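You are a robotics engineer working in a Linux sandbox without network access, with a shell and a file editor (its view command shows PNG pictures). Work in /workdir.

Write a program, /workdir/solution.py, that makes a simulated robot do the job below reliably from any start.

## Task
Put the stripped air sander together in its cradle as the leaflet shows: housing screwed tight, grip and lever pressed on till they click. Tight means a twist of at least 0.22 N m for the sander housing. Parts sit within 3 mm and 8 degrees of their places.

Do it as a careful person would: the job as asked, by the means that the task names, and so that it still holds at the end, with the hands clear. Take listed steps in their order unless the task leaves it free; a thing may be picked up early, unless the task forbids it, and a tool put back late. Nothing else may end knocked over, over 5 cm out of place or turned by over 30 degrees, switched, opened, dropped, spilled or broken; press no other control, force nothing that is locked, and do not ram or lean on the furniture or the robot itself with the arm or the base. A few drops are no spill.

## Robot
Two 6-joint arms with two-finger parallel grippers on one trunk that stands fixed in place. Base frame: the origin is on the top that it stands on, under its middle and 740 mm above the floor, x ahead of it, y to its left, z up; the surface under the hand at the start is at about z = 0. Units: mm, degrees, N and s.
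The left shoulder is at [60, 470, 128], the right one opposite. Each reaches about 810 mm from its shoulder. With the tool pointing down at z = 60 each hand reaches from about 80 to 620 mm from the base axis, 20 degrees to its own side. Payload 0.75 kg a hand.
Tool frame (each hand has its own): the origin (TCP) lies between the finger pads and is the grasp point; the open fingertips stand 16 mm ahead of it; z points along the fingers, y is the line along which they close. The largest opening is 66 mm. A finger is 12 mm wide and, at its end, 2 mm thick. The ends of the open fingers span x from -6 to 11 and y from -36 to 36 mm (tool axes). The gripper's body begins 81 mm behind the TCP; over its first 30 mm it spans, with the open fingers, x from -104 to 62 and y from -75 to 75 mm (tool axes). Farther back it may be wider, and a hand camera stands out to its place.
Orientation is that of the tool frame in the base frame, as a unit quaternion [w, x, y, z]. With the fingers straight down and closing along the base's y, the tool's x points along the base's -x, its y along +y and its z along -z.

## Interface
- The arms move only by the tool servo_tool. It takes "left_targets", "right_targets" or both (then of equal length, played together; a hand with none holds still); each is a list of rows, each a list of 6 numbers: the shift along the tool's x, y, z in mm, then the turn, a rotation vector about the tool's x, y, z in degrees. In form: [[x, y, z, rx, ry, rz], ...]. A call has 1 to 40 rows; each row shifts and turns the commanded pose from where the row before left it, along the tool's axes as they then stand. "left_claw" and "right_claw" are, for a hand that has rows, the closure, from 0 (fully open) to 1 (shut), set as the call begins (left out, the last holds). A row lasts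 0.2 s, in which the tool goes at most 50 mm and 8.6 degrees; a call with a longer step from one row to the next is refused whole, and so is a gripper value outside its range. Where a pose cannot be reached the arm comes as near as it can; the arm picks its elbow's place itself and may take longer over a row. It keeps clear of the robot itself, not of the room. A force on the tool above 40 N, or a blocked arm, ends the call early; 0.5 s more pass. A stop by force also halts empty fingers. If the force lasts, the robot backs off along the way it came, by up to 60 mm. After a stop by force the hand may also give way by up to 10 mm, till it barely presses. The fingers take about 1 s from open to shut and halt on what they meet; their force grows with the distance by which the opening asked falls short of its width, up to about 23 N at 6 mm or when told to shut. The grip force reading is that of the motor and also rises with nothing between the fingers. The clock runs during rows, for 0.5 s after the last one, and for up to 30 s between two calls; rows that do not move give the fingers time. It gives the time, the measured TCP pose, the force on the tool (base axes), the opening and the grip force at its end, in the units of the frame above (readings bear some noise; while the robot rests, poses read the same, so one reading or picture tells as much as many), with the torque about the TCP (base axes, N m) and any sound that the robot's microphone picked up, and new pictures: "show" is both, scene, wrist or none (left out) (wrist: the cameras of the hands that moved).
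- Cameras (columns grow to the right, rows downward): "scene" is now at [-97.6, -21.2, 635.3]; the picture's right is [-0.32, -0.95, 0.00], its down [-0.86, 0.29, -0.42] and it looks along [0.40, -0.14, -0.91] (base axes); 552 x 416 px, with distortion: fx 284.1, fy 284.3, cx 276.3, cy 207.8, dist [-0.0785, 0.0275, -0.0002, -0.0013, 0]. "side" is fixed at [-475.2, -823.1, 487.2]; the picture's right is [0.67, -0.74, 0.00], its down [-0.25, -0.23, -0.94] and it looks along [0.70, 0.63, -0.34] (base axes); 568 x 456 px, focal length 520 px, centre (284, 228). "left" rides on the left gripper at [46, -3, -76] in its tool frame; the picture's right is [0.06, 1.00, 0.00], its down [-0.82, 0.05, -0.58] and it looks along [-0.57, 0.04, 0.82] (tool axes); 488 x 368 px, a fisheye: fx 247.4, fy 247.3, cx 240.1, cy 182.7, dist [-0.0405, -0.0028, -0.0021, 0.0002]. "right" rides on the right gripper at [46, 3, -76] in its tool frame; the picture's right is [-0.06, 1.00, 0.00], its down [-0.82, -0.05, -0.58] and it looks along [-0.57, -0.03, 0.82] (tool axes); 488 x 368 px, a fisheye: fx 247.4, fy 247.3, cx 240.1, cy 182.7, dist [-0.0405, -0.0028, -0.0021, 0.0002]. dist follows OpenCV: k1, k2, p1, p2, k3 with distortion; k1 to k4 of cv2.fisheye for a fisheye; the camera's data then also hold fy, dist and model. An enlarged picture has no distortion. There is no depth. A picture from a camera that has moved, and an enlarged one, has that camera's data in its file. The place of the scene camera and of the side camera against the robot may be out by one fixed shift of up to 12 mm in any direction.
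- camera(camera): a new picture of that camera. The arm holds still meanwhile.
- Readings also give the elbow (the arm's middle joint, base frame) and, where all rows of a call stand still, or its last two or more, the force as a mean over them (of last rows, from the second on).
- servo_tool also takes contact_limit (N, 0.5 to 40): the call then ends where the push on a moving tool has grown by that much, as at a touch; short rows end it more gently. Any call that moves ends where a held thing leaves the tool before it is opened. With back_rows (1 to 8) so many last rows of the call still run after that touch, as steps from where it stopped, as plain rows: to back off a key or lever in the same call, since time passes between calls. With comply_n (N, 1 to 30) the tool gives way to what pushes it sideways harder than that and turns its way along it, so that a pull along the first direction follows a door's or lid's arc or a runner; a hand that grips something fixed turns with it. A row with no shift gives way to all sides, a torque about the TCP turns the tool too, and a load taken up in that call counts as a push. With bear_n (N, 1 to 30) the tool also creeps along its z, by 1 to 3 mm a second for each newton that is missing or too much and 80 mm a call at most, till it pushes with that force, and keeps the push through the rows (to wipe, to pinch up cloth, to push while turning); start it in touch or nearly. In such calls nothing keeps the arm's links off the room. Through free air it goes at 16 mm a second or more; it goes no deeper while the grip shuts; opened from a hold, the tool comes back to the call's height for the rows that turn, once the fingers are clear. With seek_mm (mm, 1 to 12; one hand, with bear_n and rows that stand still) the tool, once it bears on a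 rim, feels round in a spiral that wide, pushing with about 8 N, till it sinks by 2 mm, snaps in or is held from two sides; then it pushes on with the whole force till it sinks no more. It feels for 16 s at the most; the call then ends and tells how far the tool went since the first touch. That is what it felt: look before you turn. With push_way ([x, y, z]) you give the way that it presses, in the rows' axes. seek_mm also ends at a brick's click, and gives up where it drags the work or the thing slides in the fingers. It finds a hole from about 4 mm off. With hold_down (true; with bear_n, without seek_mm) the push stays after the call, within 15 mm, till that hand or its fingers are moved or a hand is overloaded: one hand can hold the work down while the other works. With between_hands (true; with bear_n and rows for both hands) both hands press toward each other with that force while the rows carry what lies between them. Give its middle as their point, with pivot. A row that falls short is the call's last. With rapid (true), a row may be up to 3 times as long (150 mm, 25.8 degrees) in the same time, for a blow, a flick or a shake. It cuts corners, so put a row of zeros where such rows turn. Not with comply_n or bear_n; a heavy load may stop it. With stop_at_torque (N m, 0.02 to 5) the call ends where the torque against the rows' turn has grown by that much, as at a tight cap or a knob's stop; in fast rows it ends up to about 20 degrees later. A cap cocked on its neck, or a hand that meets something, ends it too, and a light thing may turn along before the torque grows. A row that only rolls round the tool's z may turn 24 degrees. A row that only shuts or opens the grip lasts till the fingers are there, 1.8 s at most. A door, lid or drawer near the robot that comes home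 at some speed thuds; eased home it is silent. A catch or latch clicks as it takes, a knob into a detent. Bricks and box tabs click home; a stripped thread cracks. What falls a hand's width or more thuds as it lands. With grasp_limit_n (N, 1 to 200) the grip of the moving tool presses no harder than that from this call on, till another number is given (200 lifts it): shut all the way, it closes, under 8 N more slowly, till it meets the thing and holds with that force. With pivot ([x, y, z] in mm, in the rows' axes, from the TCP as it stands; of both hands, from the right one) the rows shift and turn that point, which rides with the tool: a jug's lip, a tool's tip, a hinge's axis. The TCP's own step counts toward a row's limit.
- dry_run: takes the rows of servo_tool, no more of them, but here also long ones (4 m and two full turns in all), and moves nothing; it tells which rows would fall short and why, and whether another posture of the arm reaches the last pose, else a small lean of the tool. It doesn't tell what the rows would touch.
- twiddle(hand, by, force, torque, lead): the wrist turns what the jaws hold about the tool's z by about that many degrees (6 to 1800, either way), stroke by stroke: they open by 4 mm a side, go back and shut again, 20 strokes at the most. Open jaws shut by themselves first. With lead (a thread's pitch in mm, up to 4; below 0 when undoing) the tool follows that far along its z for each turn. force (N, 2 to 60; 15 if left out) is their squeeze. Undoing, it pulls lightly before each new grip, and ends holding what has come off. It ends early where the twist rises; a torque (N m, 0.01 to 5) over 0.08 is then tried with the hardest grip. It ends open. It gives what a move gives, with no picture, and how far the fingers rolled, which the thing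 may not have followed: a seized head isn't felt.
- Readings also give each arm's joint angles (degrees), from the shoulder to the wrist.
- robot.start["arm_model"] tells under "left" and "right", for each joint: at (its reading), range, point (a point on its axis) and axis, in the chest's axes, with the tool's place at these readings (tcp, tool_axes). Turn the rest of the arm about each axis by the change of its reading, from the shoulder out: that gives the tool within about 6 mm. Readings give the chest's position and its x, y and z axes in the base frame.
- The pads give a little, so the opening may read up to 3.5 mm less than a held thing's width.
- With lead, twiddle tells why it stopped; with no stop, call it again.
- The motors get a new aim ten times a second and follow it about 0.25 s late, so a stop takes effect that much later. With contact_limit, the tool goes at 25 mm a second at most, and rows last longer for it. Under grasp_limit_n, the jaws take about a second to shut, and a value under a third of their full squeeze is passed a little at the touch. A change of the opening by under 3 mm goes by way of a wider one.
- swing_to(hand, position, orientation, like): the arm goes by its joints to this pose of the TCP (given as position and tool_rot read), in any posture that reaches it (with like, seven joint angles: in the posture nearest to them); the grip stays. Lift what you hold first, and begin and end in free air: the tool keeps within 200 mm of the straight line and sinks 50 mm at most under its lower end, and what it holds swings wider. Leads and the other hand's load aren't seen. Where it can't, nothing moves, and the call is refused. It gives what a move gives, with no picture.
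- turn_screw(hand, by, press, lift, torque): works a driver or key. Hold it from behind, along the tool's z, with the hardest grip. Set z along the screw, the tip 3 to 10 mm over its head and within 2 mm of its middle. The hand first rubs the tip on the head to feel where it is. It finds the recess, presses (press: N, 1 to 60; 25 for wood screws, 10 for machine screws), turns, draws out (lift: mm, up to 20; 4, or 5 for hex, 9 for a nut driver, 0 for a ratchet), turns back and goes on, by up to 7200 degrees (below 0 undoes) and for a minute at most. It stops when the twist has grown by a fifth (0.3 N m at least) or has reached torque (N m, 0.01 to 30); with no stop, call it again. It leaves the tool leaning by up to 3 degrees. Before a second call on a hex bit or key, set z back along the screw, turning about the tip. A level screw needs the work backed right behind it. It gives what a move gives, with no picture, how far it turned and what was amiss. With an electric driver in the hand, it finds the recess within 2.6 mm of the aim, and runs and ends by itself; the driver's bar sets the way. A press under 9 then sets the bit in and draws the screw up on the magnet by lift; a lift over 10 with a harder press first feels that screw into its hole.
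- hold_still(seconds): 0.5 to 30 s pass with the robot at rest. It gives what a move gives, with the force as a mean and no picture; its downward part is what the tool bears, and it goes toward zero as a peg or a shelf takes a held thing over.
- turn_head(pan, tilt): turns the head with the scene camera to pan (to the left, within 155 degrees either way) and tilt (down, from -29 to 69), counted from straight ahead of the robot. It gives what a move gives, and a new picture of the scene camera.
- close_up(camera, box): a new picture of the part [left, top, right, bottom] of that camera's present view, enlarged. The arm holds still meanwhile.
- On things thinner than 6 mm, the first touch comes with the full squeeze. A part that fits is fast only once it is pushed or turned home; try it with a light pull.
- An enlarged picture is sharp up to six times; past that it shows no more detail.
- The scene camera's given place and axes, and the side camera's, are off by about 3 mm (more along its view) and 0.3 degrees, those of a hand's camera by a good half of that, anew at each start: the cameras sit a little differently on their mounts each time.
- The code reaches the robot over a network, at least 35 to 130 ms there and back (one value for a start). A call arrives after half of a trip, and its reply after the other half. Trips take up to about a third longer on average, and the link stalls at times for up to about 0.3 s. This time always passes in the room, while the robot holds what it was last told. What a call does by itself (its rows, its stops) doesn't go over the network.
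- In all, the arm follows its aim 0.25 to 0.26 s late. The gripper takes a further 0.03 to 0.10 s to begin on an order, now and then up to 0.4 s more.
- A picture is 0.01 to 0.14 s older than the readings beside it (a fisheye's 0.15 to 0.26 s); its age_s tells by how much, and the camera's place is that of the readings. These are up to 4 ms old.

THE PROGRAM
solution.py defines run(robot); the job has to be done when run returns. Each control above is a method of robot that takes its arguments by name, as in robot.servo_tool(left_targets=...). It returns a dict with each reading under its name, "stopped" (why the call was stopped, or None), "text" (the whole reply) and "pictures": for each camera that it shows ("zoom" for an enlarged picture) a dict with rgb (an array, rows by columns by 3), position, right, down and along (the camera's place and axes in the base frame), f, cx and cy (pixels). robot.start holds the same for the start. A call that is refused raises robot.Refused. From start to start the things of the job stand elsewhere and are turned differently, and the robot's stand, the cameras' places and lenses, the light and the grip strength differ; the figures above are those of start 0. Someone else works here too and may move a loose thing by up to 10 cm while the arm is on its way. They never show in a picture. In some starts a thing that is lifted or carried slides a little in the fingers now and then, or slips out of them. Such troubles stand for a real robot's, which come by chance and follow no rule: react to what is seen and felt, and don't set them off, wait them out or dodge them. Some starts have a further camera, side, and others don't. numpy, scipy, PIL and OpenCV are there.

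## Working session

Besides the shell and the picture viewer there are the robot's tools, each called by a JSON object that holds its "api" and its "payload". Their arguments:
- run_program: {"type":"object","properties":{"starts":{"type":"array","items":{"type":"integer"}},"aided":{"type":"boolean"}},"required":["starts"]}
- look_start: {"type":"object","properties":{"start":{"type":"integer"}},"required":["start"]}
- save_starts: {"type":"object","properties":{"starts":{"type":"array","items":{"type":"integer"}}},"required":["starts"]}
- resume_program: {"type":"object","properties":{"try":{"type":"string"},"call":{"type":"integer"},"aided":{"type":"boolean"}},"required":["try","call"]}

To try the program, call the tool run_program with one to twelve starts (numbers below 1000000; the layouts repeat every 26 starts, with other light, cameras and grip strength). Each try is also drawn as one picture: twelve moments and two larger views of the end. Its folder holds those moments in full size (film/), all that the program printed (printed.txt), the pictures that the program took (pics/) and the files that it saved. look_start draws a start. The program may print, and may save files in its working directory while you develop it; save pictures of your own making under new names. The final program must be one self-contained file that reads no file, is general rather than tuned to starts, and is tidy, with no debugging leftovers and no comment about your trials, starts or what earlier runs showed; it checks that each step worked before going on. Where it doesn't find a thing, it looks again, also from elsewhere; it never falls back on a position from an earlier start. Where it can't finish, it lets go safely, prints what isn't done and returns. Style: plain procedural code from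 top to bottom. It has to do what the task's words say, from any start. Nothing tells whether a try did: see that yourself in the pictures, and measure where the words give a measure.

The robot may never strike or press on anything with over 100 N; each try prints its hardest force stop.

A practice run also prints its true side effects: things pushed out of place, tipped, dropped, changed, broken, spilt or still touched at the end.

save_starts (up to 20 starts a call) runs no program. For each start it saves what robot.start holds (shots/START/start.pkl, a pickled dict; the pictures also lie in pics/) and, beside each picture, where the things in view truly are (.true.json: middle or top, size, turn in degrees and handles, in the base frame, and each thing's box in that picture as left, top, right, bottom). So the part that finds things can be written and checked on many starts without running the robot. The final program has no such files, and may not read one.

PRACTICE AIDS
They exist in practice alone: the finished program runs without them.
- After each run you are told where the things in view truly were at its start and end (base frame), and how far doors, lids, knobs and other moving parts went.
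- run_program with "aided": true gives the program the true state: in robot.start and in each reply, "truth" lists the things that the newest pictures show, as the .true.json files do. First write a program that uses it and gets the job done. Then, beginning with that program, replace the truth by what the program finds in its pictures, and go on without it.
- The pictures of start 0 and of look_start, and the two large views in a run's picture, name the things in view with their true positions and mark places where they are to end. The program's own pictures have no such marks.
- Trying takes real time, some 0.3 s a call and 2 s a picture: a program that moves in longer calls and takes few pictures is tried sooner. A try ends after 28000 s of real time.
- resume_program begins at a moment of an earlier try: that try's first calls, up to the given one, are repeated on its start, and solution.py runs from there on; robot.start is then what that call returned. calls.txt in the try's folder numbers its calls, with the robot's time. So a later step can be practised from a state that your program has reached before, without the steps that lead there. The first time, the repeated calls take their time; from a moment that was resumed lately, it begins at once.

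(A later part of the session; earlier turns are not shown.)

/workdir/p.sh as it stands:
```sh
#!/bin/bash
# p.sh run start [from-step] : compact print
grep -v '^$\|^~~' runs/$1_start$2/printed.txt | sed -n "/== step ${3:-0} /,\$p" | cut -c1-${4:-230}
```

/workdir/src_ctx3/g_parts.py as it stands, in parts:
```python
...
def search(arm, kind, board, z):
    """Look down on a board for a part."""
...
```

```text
                                                                                                                                                                                                                                                                                                                                                                                                                                                                                                                                                                                                                                                                                                                                                                                                                                                                                                                                                                                                                                                                                                                                                                                                                                                                                                                                                                                                                                                                                                                                                                                                                                                                                                                                                                                                                                                                                                                                                                                                                                                               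                                                                                                                                                                                                                                                                                                                                                                                                        
real 1643 | lower plate c100: the part has slipped out of the fingers | housing c481: the housing is no longer where it was

start 138: the program ran to its end; ended at 907 s after 650 calls; force stops 0; side effects: none; picture: runs/045_start138/film.png
truly, at the start (base frame, mm): ball bearing middle [134.0, 99.0, 22.0], turned -76.0 degrees; ball bearing middle [115.0, 177.0, 22.0], turned -76.0 degrees; bronze end plate middle [96.0, 255.0, 23.0], turned -46.0 degrees; motor cylinder middle [193.0, 196.0, 29.0], turned -51.0 degrees; slotted rotor middle [212.0, 118.0, 29.0], turned -66.0 degrees; bronze end plate middle [174.0, 273.0, 23.0], turned -116.0 degrees; rotor vane middle [107.0, -172.0, 21.0], turned -101.0 degrees; rotor vane middle [101.0, -204.0, 21.0], turned -101.0 degrees; rotor vane middle [94.0, -235.0, 21.0], turned -101.0 degrees; rotor vane middle [88.0, -266.0, 21.0], turned -101.0 degrees; rotor vane middle [82.0, -298.0, 21.0], turned -101.0 degrees; sander housing middle [357.0, -234.0, 32.0], turned -92.0 degrees; palm grip middle [341.0, -493.0, 24.0], turned -78.0 degrees; paddle lever middle [275.0, -506.0, 36.0], turned -78.0 degrees; lever rest middle [312.0, -499.0, 28.0], turned -78.0 degrees; vane holder middle [94.0, -235.0, 9.0], turned -101.0 degrees
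truly, at the end (base frame, mm): ball bearing middle [219.0, -100.0, 88.0], turned -72.0 degrees; ball bearing middle [219.0, -100.0, 48.0], turned -66.0 degrees; bronze end plate middle [219.0, -100.0, 53.0], turned -91.0 degrees; motor cylinder middle [219.0, -101.0, 68.0], turned -90.0 degrees; slotted rotor middle [219.0, -101.0, 68.0], turned -91.0 degrees; bronze end plate middle [219.0, -100.0, 84.0], turned -90.0 degrees; sander housing middle [218.0, -128.0, 72.0], turned -92.0 degrees; palm grip middle [219.0, -100.0, 108.0], turned -53.0 degrees; paddle lever middle [219.0, -120.0, 100.0], turned -92.0 degrees; lever rest middle [310.0, -499.0, 28.0], turned -78.0 degrees; leaflet middle [546.0, -435.0, 133.0], turned -88.0 degrees; motor parts board middle [154.0, 186.0, 9.0], turned -76.0 degrees; vane holder middle [94.0, -240.0, 9.0], turned -101.0 degrees
                                                                                                                                                                                                                                                                                                                                                                                                                                                                                                                                                                                                                                                                                                                                                                                                                                                                                                                                                                                                                                                                                                                                                                                                                                                                                                                                                                                                                                                                                                                                                                         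                                                                                                                                                                                                                                                                                                                                                                                                                                                                                                                                                                                                                                                                                                                                                                                                                                                                                                                                                                                                             
real 1489 |

start 139: the program ran to its end; ended at 951 s after 685 calls; force stops 0; side effects: none; picture: runs/045_start139/film.png
truly, at the start (base frame, mm): ball bearing middle [199.0, 137.0, 22.0], turned -78.0 degrees; ball bearing middle [181.0, 215.0, 22.0], turned -78.0 degrees; bronze end plate middle [164.0, 293.0, 23.0], turned -48.0 degrees; motor cylinder middle [259.0, 232.0, 29.0], turned -53.0 degrees; slotted rotor middle [277.0, 154.0, 29.0], turned -68.0 degrees; bronze end plate middle [242.0, 311.0, 23.0], turned -118.0 degrees; rotor vane middle [87.0, -106.0, 21.0], turned -63.0 degrees; rotor vane middle [102.0, -135.0, 21.0], turned -63.0 degrees; rotor vane middle [116.0, -163.0, 21.0], turned -63.0 degrees; rotor vane middle [131.0, -192.0, 21.0], turned -63.0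 degrees; rotor vane middle [145.0, -220.0, 21.0], turned -63.0 degrees; sander housing middle [288.0, -230.0, 32.0], turned -80.0 degrees; palm grip middle [296.0, -420.0, 24.0], turned -86.0 degrees; paddle lever middle [228.0, -424.0, 36.0], turned -86.0 degrees; sander foot middle [270.0, -38.0, 47.0], turned -90.0 degrees; lever rest middle [266.0, -422.0, 28.0], turned -86.0 degrees
truly, at the end (base frame, mm): ball bearing middle [270.0, -51.0, 88.0], turned -79.0 degrees; ball bearing middle [269.0, -51.0, 48.0], turned -81.0 degrees; bronze end plate middle [269.0, -51.0, 53.0], turned -91.0 degrees; motor cylinder middle [268.0, -51.0, 68.0], turned -86.0 degrees; slotted rotor middle [270.0, -51.0, 68.0], turned -93.0 degrees; bronze end plate middle [270.0, -51.0, 84.0], turned -91.0 degrees; sander housing middle [269.0, -79.0, 72.0], turned -91.0 degrees; palm grip middle [269.0, -51.0, 108.0], turned -55.0 degrees; paddle lever middle [269.0, -71.0, 100.0], turned -90.0 degrees; leaflet middle [506.0, -447.0, 133.0], turned -103.0 degrees; lever rest middle [283.0, -422.0, 28.0], turned -87.0 degrees; motor parts board middle [220.0, 224.0, 9.0], turned -77.0 degrees
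                                                                                                                                                                                                                                                                                                                                                                                                                                                                                                                                                                                                                                                                                                                                                                                                                                                                                                                                                                                                                                                                                                                                                                                                                                                                                                                                                                                                                                                                                                                                                                                                                                                                                                                                                                                                                                                                                                                                                                                                                                                                                                                                                                                                                                                                                                                                                                                                                                                                                                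                                                                                      
real 1531 |

start 140: the program ran to its end; ended at 956 s after 656 calls; force stops 0; side effects: none; picture: runs/045_start140/film.png
truly, at the start (base frame, mm): ball bearing middle [185.0, 159.0, 22.0], turned -108.0 degrees; ball bearing middle [209.0, 235.0, 22.0], turned -108.0 degrees; bronze end plate middle [234.0, 311.0, 23.0], turned -78.0 degrees; motor cylinder middle [285.0, 210.0, 29.0], turned -83.0 degrees; slotted rotor middle [261.0, 134.0, 29.0], turned -98.0 degrees; bronze end plate middle [310.0, 286.0, 23.0], turned -148.0 degrees; rotor vane middle [166.0, -128.0, 21.0], turned -91.0 degrees; rotor vane middle [166.0, -160.0, 21.0], turned -91.0 degrees; rotor vane middle [165.0, -192.0, 21.0], turned -91.0 degrees; rotor vane middle [165.0, -224.0, 21.0], turned -91.0 degrees; rotor vane middle [164.0, -256.0, 21.0], turned -91.0 degrees; sander housing middle [375.0, -270.0, 32.0], turned -81.0 degrees; palm grip middle [385.0, -433.0, 24.0], turned -80.0 degrees; paddle lever middle [318.0, -444.0, 36.0], turned -80.0 degrees; sander foot middle [270.0, -38.0, 47.0], turned -90.0 degrees; lever rest middle [356.0, -438.0, 28.0], turned -80.0 degrees
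truly, at the end (base frame, mm): ball bearing middle [269.0, -51.0, 88.0], turned -109.0 degrees; ball bearing middle [269.0, -51.0, 48.0], turned -117.0 degrees; bronze end plate middle [269.0, -51.0, 53.0], turned -91.0 degrees; motor cylinder middle [269.0, -51.0, 68.0], turned -89.0 degrees; slotted rotor middle [269.0, -51.0, 68.0], turned -90.0 degrees; bronze end plate middle [269.0, -50.0, 84.0], turned -90.0 degrees; rotor vane middle [262.0, -61.0, 68.0], turned -129.0 degrees; rotor vane middle [276.0, -60.0, 68.0], turned 124.0 degrees; rotor vane middle [258.0, -47.0, 68.0], turned -19.0 degrees; rotor vane middle [280.0, -47.0, 68.0], turned -161.0 degrees; rotor vane middle [269.0, -40.0, 68.0], turned -92.0 degrees; sander housing middle [268.0, -79.0, 72.0], turned -93.0 degrees; palm grip middle [269.0, -51.0, 108.0], turned -56.0 degrees; paddle lever middle [268.0, -71.0, 100.0], turned -93.0 degrees; lever rest middle [354.0, -439.0, 28.0], turned -81.0 degrees; leaflet middle [558.0, -441.0, 133.0], turned -85.0 degrees
                                                                                                                                                                                                                                                                                                                                                                                                                                                                                                                                                                                                                                                                                                                                                                                                                                                                                                                                                                                                                                                                                                                                                                                                                                                                                                                                                                                           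                                                                                                                                                                                                                                                                                                                                                                                                                                                                                                                                                                                                                                                                                                                                                                                                                                                                                                                                                                                                                                                                                                                                                                                           
real 1529 |

start 141: the program ran to its end; ended at 968 s after 678 calls; force stops 0; side effects: none; picture: runs/045_start141/film.png
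truly, at the start (base frame, mm): ball bearing middle [270.0, 85.0, 22.0], turned -98.0 degrees; ball bearing middle [281.0, 164.0, 22.0], turned -98.0 degrees; bronze end plate middle [292.0, 243.0, 23.0], turned -68.0 degrees; motor cylinder middle [360.0, 153.0, 29.0], turned -73.0 degrees; slotted rotor middle [350.0, 74.0, 29.0], turned -88.0 degrees; bronze end plate middle [371.0, 233.0, 23.0], turned -138.0 degrees; rotor vane middle [174.0, -250.0, 21.0], turned -127.0 degrees; rotor vane middle [155.0, -276.0, 21.0], turned -127.0 degrees; rotor vane middle [135.0, -302.0, 21.0], turned -127.0 degrees; rotor vane middle [116.0, -327.0, 21.0], turned -127.0 degrees; rotor vane middle [97.0, -353.0, 21.0], turned -127.0 degrees; sander housing middle [360.0, -258.0, 32.0], turned -101.0 degrees; palm grip middle [396.0, -480.0, 24.0], turned -88.0 degrees; paddle lever middle [329.0, -482.0, 36.0], turned -88.0 degrees; vane holder middle [135.0, -302.0, 9.0], turned -127.0 degrees; motor parts board middle [321.0, 159.0, 9.0], turned -98.0 degrees
truly, at the end (base frame, mm): ball bearing middle [269.0, -100.0, 88.0], turned -107.0 degrees; ball bearing middle [269.0, -101.0, 48.0], turned -115.0 degrees; bronze end plate middle [269.0, -100.0, 53.0], turned -91.0 degrees; motor cylinder middle [268.0, -101.0, 68.0], turned -86.0 degrees; slotted rotor middle [269.0, -101.0, 68.0], turned -89.0 degrees; bronze end plate middle [270.0, -100.0, 84.0], turned -92.0 degrees; sander housing middle [268.0, -129.0, 72.0], turned -93.0 degrees; palm grip middle [269.0, -101.0, 108.0], turned -60.0 degrees; paddle lever middle [268.0, -121.0, 100.0], turned -93.0 degrees; lever rest middle [364.0, -482.0, 28.0], turned -89.0 degrees; leaflet middle [583.0, -387.0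, 133.0], turned -85.0 degrees; vane holder middle [154.0, -285.0, 9.0], turned -126.0 degrees; motor parts board middle [321.0, 159.0, 9.0], turned -98.0 degrees
                                                                                                                                                                                                                                                                                                                                                                                                                                                                                                                                                                                                                                                                                                                                                                                                                                                                                                                                                                                                                                                                                                                                                                                                                                                                                                                                                                                                                                                                                                                                                                                                                                                                                                                                                                                                                                                                                                                                                                                                                                                                                                                                                                                                                                                                                                                             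                                                                                                                                                                                               
real 1641 | cylinder c139: the cylinder has slipped out of the fingers
```

```bash
cd /workdir && for s in $(seq 130 141); do echo "--- $s: $(grep -c 'sander is assembled' runs/045_start$s/printed.txt) | $(grep 'read_rotor' runs/045_start$s/printed.txt | tail -1) | $(grep '   roll' runs/045_start$s/printed.txt | tail -4 | sed 's/.*(//; s/np.float64//g' | tr '\n' ' ') | $(grep press_home runs/045_start$s/printed.txt | sed 's/np.float64//g' | tr '\n' ' ')"; done; ./p.sh 045 135 1 220 | head -150
```

```text
--- 130: 1 |    read_rotor c373 (False, [], np.float64(0.0)) | -107.9), 0.46) -105.2), 0.47) -102.6), 0.49) -99.8), 0.64)  |    press_home c621 (True, (98.2), [-0.8, 0.8, 5.9])    press_home c656 (True, (79.3), [-0.5, 0.4, 2.8]) 
--- 131: 1 |    read_rotor c395 (False, [], np.float64(0.5)) | 132.3), 0.43) 135.0), 0.41) 137.9), 0.49) 140.5), 0.49)  |    press_home c625 (True, (98.1), [-1.4, 0.3, 8.5])    press_home c673 (True, (79.1), [-0.8, 0.7, 4.5]) 
--- 132: 1 |    read_rotor c363 (False, [], np.float64(-1.8)) | 143.9), 0.45) 146.8), 0.46) 148.8), 0.93) 152.0), 0.63)  |    press_home c595 (True, (98.2), [-1.5, -0.4, 7.7])    press_home c629 (True, (79.2), [-1.8, -0.4, 6.5]) 
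--- 133: 1 |    read_rotor c380 (False, [], np.float64(-5.6)) | -121.4), 0.41) -118.7), 0.43) -115.8), 0.5) -113.5), 0.49)  |    press_home c640 (True, (98.6), [-1.8, 1.9, 4.6])    press_home c675 (True, (79.4), [0.6, 0.0, 9.9]) 
--- 134: 1 |    read_rotor c378 (False, [], np.float64(-2.8)) | -107.8), 0.41) -104.8), 0.42) -102.4), 0.5) -99.9), 0.54)  |    press_home c628 (True, (99.2), [0.9, 2.2, 3.8])    press_home c678 (True, (79.5), [0.5, 0.2, 8.1]) 
--- 135: 1 |    read_rotor c534 (False, [], np.float64(-1.6)) | -115.0), 0.39) -112.3), 0.41) -109.6), 0.5) -107.0), 0.5)  |    press_home c790 (True, (98.2), [-1.7, 2.1, 4.9])    press_home c845 (True, (79.4), [0.2, 2.5, 5.4]) 
--- 136: 1 |    read_rotor c371 (False, [], np.float64(-6.1)) | -108.4), 0.48) -105.5), 0.46) -103.5), 0.71) -100.6), 0.61)  |    press_home c626 (True, (97.7), [0.4, 0.8, 5.3])    press_home c665 (True, (79.5), [-0.5, -0.5, 12.4]) 
--- 137: 1 |    read_rotor c392 (False, [], np.float64(-5.5)) | -105.6), 0.43) -102.8), 0.45) -100.4), 0.49) -97.7), 0.47)  |    press_home c671 (True, (97.9), [-1.5, 0.6, 10.2])    press_home c704 (True, (79.4), [1.0, 2.0, 2.4]) 
--- 138: 1 |    read_rotor c372 (False, [], np.float64(-0.5)) | 141.1), 0.42) 144.0), 0.46) 145.9), 0.92) 148.7), 0.85)  |    press_home c611 (True, (98.3), [-1.8, 0.2, 9.5])    press_home c645 (True, (79.3), [-0.9, 1.6, 5.4]) 
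--- 139: 1 |    read_rotor c375 (False, [], np.float64(-2.7)) | -112.7), 0.37) -110.1), 0.44) -107.3), 0.46) -104.7), 0.49)  |    press_home c630 (True, (98.2), [-0.2, 1.6, 3.3])    press_home c680 (True, (79.1), [-1.6, 0.3, 5.5]) 
--- 140: 1 |    read_rotor c366 (False, [], np.float64(-0.3)) | -108.0), 0.46) -105.3), 0.5) -103.0), 0.84) -100.8), 0.97)  |    press_home c614 (True, (97.8), [-2.2, -1.2, 4.1])    press_home c651 (True, (79.2), [-1.2, -0.2, 5.6]) 
--- 141: 1 |    read_rotor c400 (False, [], np.float64(1.1)) | 154.2), 0.6) 157.0), 0.38) 159.3), 0.53) 161.7), 0.79)  |    press_home c640 (True, (97.9), [1.0, 2.5, 6.2])    press_home c673 (True, (79.1), [-1.2, 1.3, 8.1]) 
== step 1 at call 40 t 51.1
   [f016_bearing c43]  bearing m0.97/101 [ 0.35 -0.33 -0.03  0.    0.    0.  ]
   [f017_bearing c46]  bearing m0.97/101 [ 0.26  0.88 -0.35  0.    0.    0.  ]
   settle c47 True [-0.3 -0.8  2.8] [ 0.1 -0.1 -0. ]
   lower to 22.1 c51 True [ 0.1 -0.4  8.1] [ 0.2 -0.2  2.3] [ 0.5 -0.2  1. ] [ 0.4 -0.4 -0.5] [ 0.2 -0.3  0.3] F [0.3, -0.4, 2.6]
   take_hold c53 26.6
   [f018_foot c58] [-0.16  0.03  0.01  0.05 -0.08  0.04] cradle m1.00/81  foot m0.81/208 [-0.02 -0.23  0.    0.    0.   -0.67]
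   [f019_bearing c58]  bearing m0.95/101 [ 0.29 -0.    0.15  0.05 -0.04 -0.  ]
   check_held c58 (array([ 2.74,  0.1 , 17.52]), array([ 0.29,  0.08, -0.95]), 26.6)
   settle c59 True [0.6 0.2 2.5] [ 0.1 -0.1 -0.2]
   lower to 44.8 c76 False [ 0.2  0.6 51.1] [ 0.3  0.1 48.7] [-0.2  0.4 45.4] [-0.1  0.4 42.1] [-0.   0.4 39. ] [ 0.1  0.4 36.7] [-0.1  0.5 32.5] [-0.1  0.2 28. ] [ 0.   0.  24.8] [-0.3  0.1 20.9] [ 0.2  0.5 16.8] [-0.  
   wiggle c77 (3,)
   lower to 44.8 c79 False [ 0.2 -1.   2.9] [ 0.2 -1.   2.9] [-0.4 -0.3  0.8] F [0.9, 1.4, 9.7]
   wiggle c80 (5,)
   lower to 44.8 c82 False [ 0.2 -1.1  2.9] [ 0.2 -1.1  2.9] [-0.5 -0.3  0.8] F [-0.4, 3.1, 12.3]
   [f020_foot c87] [-0.02 -0.1   0.02  0.02  0.03 -0.02] cradle m1.00/81  foot m0.82/211 [-0.64  0.64  0.    0.    0.   -0.3 ]
   [f021_bearing c87]  bearing m0.96/101 [ 0.02 -0.02 -0.03  0.02 -0.04  0.  ]
   check_held c87 (array([ 2.72,  0.11, 17.55]), array([ 0.29,  0.08, -0.95]), 26.6)
   settle c89 True [-0.9 -0.4  2.4] [-0.3  0.   0.8] [ 0.1 -0.2 -0.3]
   lower to 44.8 c106 False [ 0.1 -0.1 51.9] [ 0.3 -0.5 47.6] [ 0.  -0.4 43. ] [-0.1 -0.2 40.3] [-0.2  0.2 36.6] [ 0.1  0.3 33.7] [-0.1  0.5 29.2] [ 0.1  0.1 26.6] [ 0.  -0.3 22.8] [-0.1 -0.1 20.3] [ 0.  -0.3 16.5] [ 0.1
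   wiggle c107 (3,)
   lower to 44.8 c109 False [ 0.3 -1.1  2.8] [ 0.3 -1.1  2.8] [-0.4 -0.3  0.8] F [-0.4, 2.1, 10.5]
   wiggle c110 (5,)
   lower to 44.8 c112 False [ 0.4 -1.9  2.8] [ 0.4 -2.   2.8] [-0.8 -0.4  0.8] F [0.8, 1.2, 10.4]
   [f022_foot c117] [-0.15 -0.11  0.06  0.   -0.02 -0.05] cradle m1.00/80  foot m0.80/209 [-0.02  0.08  0.    0.    0.   -0.12]
   [f023_bearing c117]  bearing m0.96/101 [-0.01  0.03  0.02  0.06 -0.    0.  ]
   check_held c117 (array([ 2.75,  0.11, 17.53]), array([ 0.29,  0.08, -0.95]), 26.6)
   settle c118 True [-0.1  0.2  2.4] [ 0.  -0.  -0.1]
   lower to 44.8 c135 False [-0.2 -0.2 52. ] [ 0.3 -0.9 48.9] [-0.2 -0.7 46. ] [-0.2 -0.3 41.6] [-0.4 -0.2 38.2] [-0.  -0.5 33.9] [-0.4 -0.1 30.8] [-0.1 -0.5 27.9] [-0.1 -0.5 23.9] [ 0.1 -0.9 21.7] [-0.2 -0.2 18.1] [-0.1
   wiggle c136 (3,)
   lower to 44.8 c138 False [ 0.1 -1.2  2.9] [ 0.1 -1.2  2.9] [-0.5 -0.2  1. ] F [0.3, -1.8, 11.4]
   wiggle c139 (5,)
   lower to 44.8 c141 False [-0.  -2.1  2.8] [-0.  -2.1  2.7] [-0.7 -0.1  1. ] F [1.2, -0.7, 12.7]
   [f024_foot c146] [ 0.11  0.05  0.06 -0.03  0.07  0.01] cradle m1.00/82  foot m0.80/220 [ 0.01 -0.02  0.    0.    0.    0.16]
   [f025_bearing c146]  bearing m0.96/101 [ 0.01  0.   -0.02  0.11 -0.03  0.  ]
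   check_held c146 (array([ 2.76,  0.12, 17.55]), array([ 0.29,  0.08, -0.95]), 26.6)
   settle c147 True [-0.1 -0.4  3.2] [ 0.1 -0.2  0. ]
   lower to 44.8 c165 False [-0.2  0.2 52. ] [-0.2  0.  48.7] [-0.2  0.  46.3] [-0.3 -0.  42.1] [-0.3 -0.4 39.1] [-0.3  0.2 35.6] [-0.2  0.1 31.5] [-0.5  0.1 26.9] [-0.5  0.  24.2] [-0.3  0.3 21.2] [-0.1 -0.3 17.6] [-0.3
   wiggle c166 (3,)
   lower to 44.8 c168 False [ 0.1 -1.8  2.9] [ 0.1 -2.   2.9] [-0.6 -0.4  1. ] F [0.7, -1.3, 11.2]
   wiggle c169 (5,)
   lower to 44.8 c171 False [ 0.  -2.3  3. ] [ 0.  -2.3  3. ] [-0.8 -0.3  1.2] F [0.3, 2.9, 13.1]
lower bearing: the bearing does not go in
   settle c176 True [-0.6  0.4  3.1] [ 0.1 -0.4  1.4] [ 0.1  0.  -0.2]
   lower to 16.6 c183 False [ 0.5 -0.6  8.4] [ 0.6 -0.3  5. ] [0.3 0.1 1.9] [0.1 0.3 1.5] [0.2 0.1 1.5] [ 0.4 -0.1  1.3] [ 0.5 -0.3  1.3] [-0.3 -0.4  0.1] F [-1.4, 6.9, 14.3]
   [f026_foot c195] [ 0.39  0.02  0.07  0.02 -0.02  0.01] cradle m1.00/107  foot m0.79/242 [ 0.03  0.15  0.    0.    0.   -0.04]
   [f027_bearing c195]  bearing m0.14/79 [-0.02 -0.33  1.33  0.26  0.04 -0.  ]
   [f028_bearing c195]  bearing m0.10/79 [-0.32 -0.07  0.04 -0.05 -0.    0.  ]
   [f029_bearing c195]  bearing m0.08/79 [-0.43  0.14 -0.87 -0.13 -0.13  0.  ]
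   [f030_bearing c195]  bearing m0.08/79 [ 0.1  -0.17  1.2   0.07 -0.   -0.  ]
   [f031_bearing c195]  bearing m0.05/80 [-0.5  -0.26  0.56  0.06 -0.14  0.  ]
   [f032_bearing c195]  bearing m0.16/86 [-0.07 -0.44  2.27  0.21 -0.29 -0.  ]
   [f033_bearing c195]  bearing m0.16/95 [-0.24  0.18 -1.44  0.13 -0.35  0.  ]
   inspect c195 ('bearing', None, None)
   [f034_bearing c198]  bearing m1.00/101 [ 0.43  0.43 -0.03  0.    0.    0.  ]
   [f035_bearing c201]  bearing m0.96/101 [0.48 0.78 0.14 0.   0.   0.  ]
   settle c202 True [0.8 0.4 3.5] [0.1 0.1 0.1]
   lower to 22.6 c205 True [ 0.1 -0.2  9.6] [-0.1  0.4  1.2] [ 0.   0.2 -1. ] [0.3 0.  0.3] F [1.0, -0.1, 1.9]
   take_hold c207 26.2
   [f036_foot c212] [-0.28  0.12  0.07  0.02  0.01  0.04] cradle m1.00/83  foot m0.79/219 [-0.03 -0.1   0.    0.    0.   -0.07]
   [f037_bearing c212]  bearing m0.96/101 [ 0.31  0.16  0.19  0.2  -0.64 -0.  ]
   check_held c212 (array([ 3.82,  0.28, 18.15]), array([ 0.29,  0.07, -0.96]), 26.2)
   settle c213 True [0.4 0.1 1.9] [ 0.1  0.1 -0.1]
   lower to 44.8 c231 False [ 0.4  0.7 51.5] [ 0.6  0.4 47.8] [ 0.1  0.3 44.3] [-0.   0.3 42.6] [-0.2  0.3 38.9] [ 0.1  0.4 32.6] [-0.  -0.1 30.7] [ 0.  -0.2 28.5] [ 0.1  0.2 24.6] [ 0.3 -0.2 21.1] [ 0.3 -0.1 17.3] [ 0.3
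   [f038_foot c237] [ 0.22 -0.07 -0.31 -0.02  0.01 -0.05] cradle m1.00/101  foot m0.79/248 [ 0.11 -0.54  0.    0.    0.   -0.08]
   [f039_bearing c237]  bearing m0.99/80 [-0.18 -0.34 -0.53  0.18 -0.05 -0.  ]
   inspect c237 ('bearing', array([-0.18, -0.34, -0.53,  0.18, -0.05, -0.  ]), array([43.47, -0.  ]))
== step 2 at call 237 t 321.0
   [f040_lowerplate c240]  lower plate m0.89/261 [ 0.13  0.62 -0.09  0.    0.   -1.99]
   [f041_upperplate c240]  upper plate m0.71/296 
   [f042_lowerplate c243]  lower plate m0.95/261 [ 0.42  0.76  0.44  0.    0.   -0.87]
   [f043_upperplate c243]  upper plate m0.75/296 
   settle c244 True [-0.1  0.3  3.2] [-0.  -0.1 -0.1]
   lower to 18.3 c249 True [ 0.4  0.3 14.1] [ 0.6 -0.6  6.3] [-0.8 -0.9  1. ] [-0.8 -0.9  0.7] [-1.2 -0.8 -0.6] [ 0.1 -0.2 -0.1] F [1.1, -1.9, 2.5]
   take_hold c251 49.3
   [f044_foot c256] [-0.38  0.15 -0.01 -0.04 -0.06  0.05] cradle m0.99/74  foot m0.81/178 [0.09 0.03 0.   0.   0.   0.08]
   [f045_lowerplate c256]  lower plate m0.92/261 [-3.25 -0.53 -0.17 -0.1  -0.31  0.14]
   check_held c256 (array([ 2.44,  0.16, 14.72]), array([ 0.29,  0.07, -0.96]), 49.3)
   settle c262 True [-0.9  1.   0.8] [ 2.1 -0.3  1.9] [-1.3 -1.5  1.1] [-2.5  1.4 -3.7] [ 0.8 -1.7  2.6] [0.4 0.2 2. ] [0.5 0.1 0. ]
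   lower to 51.0 c277 True [ 0.5  0.3 45.5] [ 0.1  0.6 41.9] [-0.1  1.1 37.8] [ 0.1  0.5 35.1] [ 0.1  0.6 32.5] [-0.4  0.9 28.7] [-0.4  0.9 26.1] [-0.3  1.2 23. ] [-0.3  0.9 18.7] [-0.3  0.9 14.7] [-0.3  1.  10.5] [-0.2 
   [f046_foot c283] [ 0.46 -0.32 -0.08  0.17  0.19  0.05] cradle m0.93/115  foot m0.80/207 [-0.03  1.03  0.    0.    0.    0.03]
   [f047_lowerplate c283]  lower plate m0.99/225 [-0.13 -0.12 -1.26  0.07 -0.11  0.54]
   [f048_upperplate c283]  upper plate m0.70/296 
   inspect c283 ('lower plate', array([-0.13, -0.12, -1.26,  0.07, -0.11,  0.54]), array([46.74,  0.54]))
== step 3 at call 283 t 382.9
   [f049_cylinder c286]  cylinder m0.89/333 [ 1.22 -0.17 -0.18  0.    0.   -0.77]
   [f050_cylinder c289]  cylinder m0.83/333 [ 0.45 -0.08 -0.1   0.    0.   -1.46]
   settle c290 True [ 0.2 -0.2  2.8] [ 0.2 -0.3 -0.6]
   lower to 25.7 c296 True [ 0.4 -0.3 18.6] [-0.1 -0.1 10.9] [-0.5  0.2  2.3] [-0.6  0.1  1.8] [-0.5 -0.3  0.7] [-1.1  0.3 -0.4] [ 0.3 -0.2 -0.1] F [1.0, -0.2, 2.3]
   take_hold c298 49.0
   [f051_foot c303] [-0.17  0.15  0.39 -0.04 -0.11 -0.03] cradle m1.00/74  foot m0.89/152 [ 0.05 -0.24  0.    0.    0.   -0.  ]
   [f052_cylinder c303]  cylinder m0.73/333 [-1.92 -0.59  0.29  0.07 -0.12  0.49]
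   check_held c303 (array([ 3.48,  0.06, 22.2 ]), array([ 0.28,  0.07, -0.96]), 49.0)
   settle c304 True [-0.4  0.2 -0. ] [ 0.3 -0.1 -0.1]
   lower to 57.5 c313 True [-0.4  0.9 28.3] [-0.3  0.4 26.5] [-0.1  0.1 23.4] [-0.2  0.6 19.5] [-0.3  0.8 16.8] [-0.2  0.2 12.6] [-0.3  0.3  9.2] [0.1 0.  5.3] [-0.3  0.9  0.3] [ 0.3 -0.2  0.3] F [0.4, -2.5, 1.7]
   [f053_foot c319] [-0.25  0.09 -0.13 -0.14 -0.02  0.08] cradle m1.00/116  foot m0.92/185 [-0.04 -0.22  0.    0.    0.    0.04]
   [f054_cylinder c319]  cylinder m0.93/330 [-0.46  0.73 -0.27 -0.19  0.01  0.57]
   inspect c319 ('cylinder', array([-0.46,  0.73, -0.27, -0.19,  0.01,  0.57]), array([56.73,  0.57]))
== step 4 at call 319 t 427.4
   [f055_rotor c322]  rotor m0.78/158 [ 0.27  0.92  0.01  0.    0.   -0.06]
   [f056_rotor c325]  rotor m0.99/158 [0.09 0.94 0.55 0.   0.   1.55]
   settle c326 True [-0.3 -0.9  2.9] [ 0.2 -0.2 -0.7]
   lower to 34.6 c331 True [-0.8  0.2 10.1] [-0.7 -0.1  3.3] [-0.6 -0.1  2.5] [-0.5 -0.4  0.8] [-0.2 -0.3 -0.6] [ 0.2 -0.2 -0.3] F [0.8, -0.5, 2.6]
   take_hold c333 31.1
   [f057_foot c338] [ 0.19 -0.01  0.18  0.04 -0.05 -0.04] cradle m1.00/89  foot m0.89/149 [-0.    0.17  0.    0.    0.   -0.1 ]
   [f058_rotor c338]  rotor m0.99/158 [-1.03 -0.03  0.05  0.15 -0.41  0.  ]
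   check_held c338 (array([ 8.11,  0.27, 29.52]), array([ 0.28,  0.07, -0.96]), 31.1)
   settle c342 True [-0.9 -0.1 -0.1] [ 0.8 -1.2  3.4] [0.5 1.1 0.1] [ 0.3  0.5 -0.6] [ 0.4 -0.2 -0. ]
   lower to 66.0 c353 True [ 0.   0.4 26.9] [-0.1 -0.5 23.5] [-0.3 -0.4 21. ] [-0.1 -0.5 19.1] [-0.2 -0.3 15.4] [-0.2 -0.5 12.9] [-0.1 -0.5  9.3] [ 0.  -0.2  6.7] [-0.1 -0.3  3.5] [-0.  -0.4  1.6] [-0.1 -0.2 -1.6] [ 0.1 
   [f059_foot c359] [ 0.03 -0.09  0.05  0.03  0.03 -0.09] cradle m1.00/102  foot m0.90/183 [-0.12 -0.3   0.    0.    0.    0.03]
   [f060_rotor c359]  rotor m0.93/137 [-0.14 -0.62  0.31  0.31 -0.02  0.23]
   inspect c359 ('rotor', array([-0.14, -0.62,  0.31,  0.31, -0.02,  0.23]), array([57.31,  0.23]))
== step 5 at call 359 t 482.2
   [f061_holder c364]  holder m1.00/100 [0.46 0.8  0.   0.   0.   1.05]
== step 6 at call 364 t 491.5
   [f062_holder c367]  holder m1.00/100 [-0.12  2.81  0.    0.    0.    1.06]
   [f063_vane c370]  vane m0.82/88 [-1.14  1.25  0.05  2.15 -1.54  0.08]
   settle c371 True [0.9 0.3 3.5] [-0.   0.1  0.2]
   lower to 25.5 c375 True [ 1.  -0.4 11.5] [ 1.1 -0.7  1.9] [ 0.7 -1.1  1.1] [ 0.7 -1.1 -0.2] [-0.1  0.1 -0.2] F [-0.5, 1.0, 1.6]
   take_hold c377 1.8
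   [f064_rotor c382] [-0.7   0.61 -0.26 -0.14 -0.34 -0.03] cradle m1.00/107  foot m0.91/159 [0.03 0.26 0.   0.   0.   0.66] rotor m0.97/67 [ 0.03 -0.62 -0.03 -0.   -0.    0.18]
   [f065_vane c382]  vane m0.95/42 [-0.34 -0.91  0.25 -0.71  0.97 -0.37]
   check_held c382 (array([ 2.51,  0.18, 30.16]), array([ 0.18, -0.  , -0.98]), 1.8)
   settle c385 True [-1.9 -0.5  4.5] [0.7 0.9 0. ] [-0.4 -0.5  1.5] [0.2 0.1 0.3]
   lower to 66.4 c391 True [-0.2 -0.2 14.6] [-0.3 -0.6 10.7] [-0.  -0.3  6.8] [ 0.  -0.8  3.1] [-0.1 -0.7  1.4] [ 0.3 -0.1 -0.1] [0.2 0.1 0.4] F [-0.3, 1.2, 1.9]
   [f066_rotor c398] [ 0.23 -0.83 -0.15  0.11  0.16  0.06] cradle m1.00/120  foot m0.85/186 [-0.12 -0.08  0.    0.    0.   -0.01] rotor m0.94/141 [-0.05  0.16  0.02  0.   -0.    2.41]
   read_rotor c398 (False, [36, 108, 180, 252], np.float64(1.8))
== step 7 at call 398 t 530.8
   [f067_holder c401]  holder m1.00/100 [0.04 2.46 0.   0.   0.   1.11]
   [f068_vane c404]  vane m0.84/76 [-1.32 -0.35  0.02 -2.45  0.69  1.24]
   settle c407 True [1.4 1.3 3.3] [-0.9 -1.5  1.5] [-0.4  0.9  0.7] [ 0.1 -0.1  0.4]
   lower to 25.5 c411 True [-0.2  0.2  7.6] [0.6 0.7 1.5] [0.6 0.7 0.9] [ 0.6  0.4 -0.4] [-0.   0.1  0.5] F [-0.6, 0.4, 1.9]
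   take_hold c413 1.8
   [f069_rotor c418] [-0.08 -0.66  0.16  0.28  0.   -0.04] cradle m1.00/106  foot m0.89/122 [ 0.06  0.14  0.    0.    0.   -0.09] rotor m0.99/152 [ 0.14  0.45  0.32 -0.   -0.    0.02]
   [f070_vane c418]  vane m0.89/61 [-0.51 -0.06 -0.1   0.68 -0.02 -0.61]
   check_held c418 (array([ 2.18,  0.06, 30.32]), array([-0.25, -0.01, -0.97]), 1.8)
   settle c422 True [0.6 0.5 5. ] [-0.8 -1.  -0.3] [0.8 0.9 0.5] [-0.4 -0.4  0.2] [ 0.1 -0.1  0.2]
   lower to 66.8 c429 True [-0.5 -0.7 12.7] [-0.1 -0.3 10.3] [-0.3 -0.2  5.9] [0.3 0.1 2.4] [ 0.1 -0.1  1.8] [0.4 0.4 1.3] [ 0.7  0.5 -0.1] [ 0.3 -0.2 -0.2] F [0.2, 0.5, 2.9]
   [f071_rotor c436] [ 0.48  0.62  0.1  -0.21 -0.02  0.04] cradle m1.00/116  foot m0.90/186 [-0.02 -0.23  0.    0.    0.    0.32] rotor m0.95/141 [-0.11 -0.7  -0.27  0.    0.   -0.34]
   read_rotor c436 (False, [108, 180, 252], np.float64(1.5))
== step 8 at call 436 t 585.5
   [f072_holder c439]  holder m1.00/100 [0.23 2.75 0.   0.   0.   0.88]
   [f073_vane c442]  vane m0.91/76 [-0.25 -1.1   0.04 -2.25  0.83  1.57]
   settle c445 True [0.9 0.4 2.4] [-1.3 -0.1  1.1] [ 0.9 -0.   1.8] [-0.1 -0.1  0.5]
   lower to 25.5 c448 True [ 0.9 -0.5  9.5] [ 0.7 -0.9  0.5] [ 0.7 -0.9  0.2] [-0.1 -0.1  0.6] F [0.0, 0.5, 1.9]
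   take_hold c450 1.8
   [f074_rotor c455] [ 0.05  0.52  0.1  -0.17  0.13 -0.06] cradle m1.00/106  foot m0.93/125 [-0.17  0.07  0.    0.    0.    0.07] rotor m0.98/127 [0.03 0.31 0.32 0.   0.   0.03]
   [f075_vane c455]  vane m0.94/34 [-0.1   0.61 -0.31 -0.46 -0.56 -0.61]
   check_held c455 (array([-0.11,  0.24, 30.69]), array([-0.25, -0.01, -0.97]), 1.8)
   settle c456 True [ 0.3 -0.6  3.2] [ 0.   0.  -0.2]
```

```bash
cd /workdir && cat > tmp/st1.py <<'EOF'
import re,glob,sys
step=sys.argv[1]
for f in sorted(glob.glob('runs/036_*/printed.txt')+glob.glob('runs/045_*/printed.txt')):
    t=open(f).read()
    m=re.search(r'== step %s at.*?(?=== step|\Z)'%step,t,re.S)
    if not m: continue
    L=[l for l in m.group(0).split('\n') if 'lower to' in l][1:]
    out=[]
    for l in L[:4]:
        br=re.findall(r'\[([^\]]*)\]',l)
        out.append(f"{l.split()[2]} {l.split()[4]} [{br[-3] if len(br)>2 else ''}] [{br[-2] if len(br)>1 else ''}] F[{br[-1]}]")
    h=re.findall(r'check_held.*?array\(\[([^\]]*)\]\), array\(\[([^\]]*)\]',m.group(0))
    print(f[5:17],h[0][1] if h else '',' | '.join(out))
EOF
python3 tmp/st1.py 1; grep -n "lower to 44.8 c76" runs/045_start135/printed.txt
```

```text
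036_start26/  0.28,  0.07, -0.96 44.8 False [-0.1 -0.5  1.2] [-0.2 -0.1  0.2] F[-0.8, -0.2, 7.8]
036_start27/  0.35,  0.13, -0.93 45.2 False [-0.4 -0.4  1.6] [-0.3 -0.2  0.6] F[0.6, -1.8, 9.2]
036_start28/  0.33,  0.13, -0.93 45.1 False [-0.1  0.3  1. ] [-0.3 -0.  -0.2] F[0.5, -1.2, 8.4]
036_start29/  0.14,  0.05, -0.99 44.5 False [-1.1 -0.2  0.7] [-0.1 -0.1 -0.1] F[0.4, -1.9, 8.7]
036_start30/  0.15,  0.07, -0.99 44.5 True [-0.9  0.   0.1] [ 0.1 -0.1  0.2] F[0.8, -1.0, 1.4]
036_start31/  0.29,  0.09, -0.95 44.8 False [-0.1 -0.3  1.8] [-0.2 -0.2  0.7] F[0.5, 1.0, 9.1]
036_start32/  0.15,  0.06, -0.99 44.5 True [-0.9  0.9  0.3] [-0.1 -0.2 -0.1] F[0.0, 0.5, 1.7]
036_start33/  0.15,  0.06, -0.99 44.5 True [-0.3  0.1  0.3] [ 0.1 -0.1  0.3] F[-1.8, 3.1, 4.1]
036_start34/  0.27,  0.07, -0.96 44.7 True [-0.2 -0.4  0.5] [-0.1 -0.1 -0.4] F[0.4, 0.0, 9.1]
036_start35/  0.14,  0.05, -0.99 44.5 False [ 0.7 -1.1  3.1] [ 0.  -0.3  0.1] F[-0.2, -0.7, 11.8] | 44.5 False [ 0.8 -1.2  3. ] [-0.4 -0.4  0.3] F[1.4, -0.3, 11.9] | 44.5 False [ 0.9 -1.2  2.8] [-0.5 -0.5  0.4] F[-0.4, 0.9, 12.5] | 44.5 True [ 0.4  1.  -0.2] [-0.2 -0.6  0.3] F[1.5, -1.2, 2.6]
036_start36/  0.15,  0.06, -0.99 44.5 True [-0.9  0.6 -0.1] [ 0.1 -0.1 -0.1] F[-0.1, 1.1, 4.2]
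036_start37/  0.36,  0.13, -0.93 45.2 False [-0.5 -1.   1.1] [-0.2 -0.3  0.6] F[0.9, -2.9, 8.3]
045_start130  0.28,  0.07, -0.96 44.8 False [-0.2 -0.9  2.1] [-0.3 -0.4  0.1] F[0.8, -1.8, 9.9]
045_start131  0.35,  0.13, -0.93 45.2 False [-0.2 -1.   1. ] [-0.2 -0.4  0.4] F[0.2, 0.5, 9.0]
045_start132  0.33,  0.12, -0.94 45.1 False [-0.2 -0.3  1.9] [-0.3 -0.2 -0.1] F[0.9, -0.3, 8.7]
045_start133  0.13,  0.05, -0.99 44.5 False [-0.5 -0.5  0.7] [ 0.2 -0.2 -0. ] F[0.7, -1.5, 10.8]
045_start134  0.15,  0.07, -0.99 44.5 False [-0.7 -0.2  1.1] [-0.2 -0.3  0.3] F[1.2, -3.0, 10.2]
045_start135  0.29,  0.08, -0.95 44.8 False [ 0.2 -0.8  2.9] [-0.1 -0.2  0.4] F[0.5, 3.2, 7.6] | 44.8 False [ 0.2 -1.   2.9] [-0.4 -0.3  0.8] F[0.9, 1.4, 9.7] | 44.8 False [ 0.2 -1.1  2.9] [-0.5 -0.3  0.8] F[-0.4, 3.1, 12.3] | 44.8 False [ 0.2 -0.9  2.7] [-0.4 -0.3  0.6] F[2.2, -4.2, 9.6]
045_start136  0.14,  0.06, -0.99 44.5 True [-0.8 -0.3  0.5] [ 0.1 -0.1 -0.3] F[-0.1, 1.0, 1.6]
045_start137  0.15,  0.06, -0.99 44.5 False [-0.4 -0.5  2.1] [-0.  -0.3  0.2] F[0.4, 0.7, 9.7]
045_start138  0.27,  0.07, -0.96 44.8 False [-0.9 -0.7  1. ] [-0.6 -0.3 -0.2] F[1.7, -3.2, 10.3]
045_start139  0.14,  0.06, -0.99 44.5 False [-0.1  0.4  1.9] [-0.2 -0.3  0. ] F[-0.7, 1.4, 7.9]
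045_start140  0.15,  0.06, -0.99 44.5 True [-0.4  0.2  0.5] [ 0.  -0.3 -0. ] F[0.7, -1.5, 2.3]
045_start141  0.35,  0.13, -0.93 45.2 False [-0.1 -0.7  1.3] [-0.1 -0.3  0.8] F[0.6, 1.4, 8.5]
27:   lower to 44.8 c76 False [ 0.2  0.6 51.1] [ 0.3  0.1 48.7] [-0.2  0.4 45.4] [-0.1  0.4 42.1] [-0.   0.4 39. ] [ 0.1  0.4 36.7] [-0.1  0.5 32.5] [-0.1  0.2 28. ] [ 0.   0.  24.8] [-0.3  0.1 20.9] [ 0.2  0.5 16.8] [-0.   0.3 13.4] [-0.5  0.3 10.4] [0.1 0.2 6.2] [-0.2  0.1  4.1] [ 0.  -0.5  2.9] [ 0.2 -0.8  2.9] [-0.1 -0.2  0.4] F [0.5, 3.2, 7.6]
```

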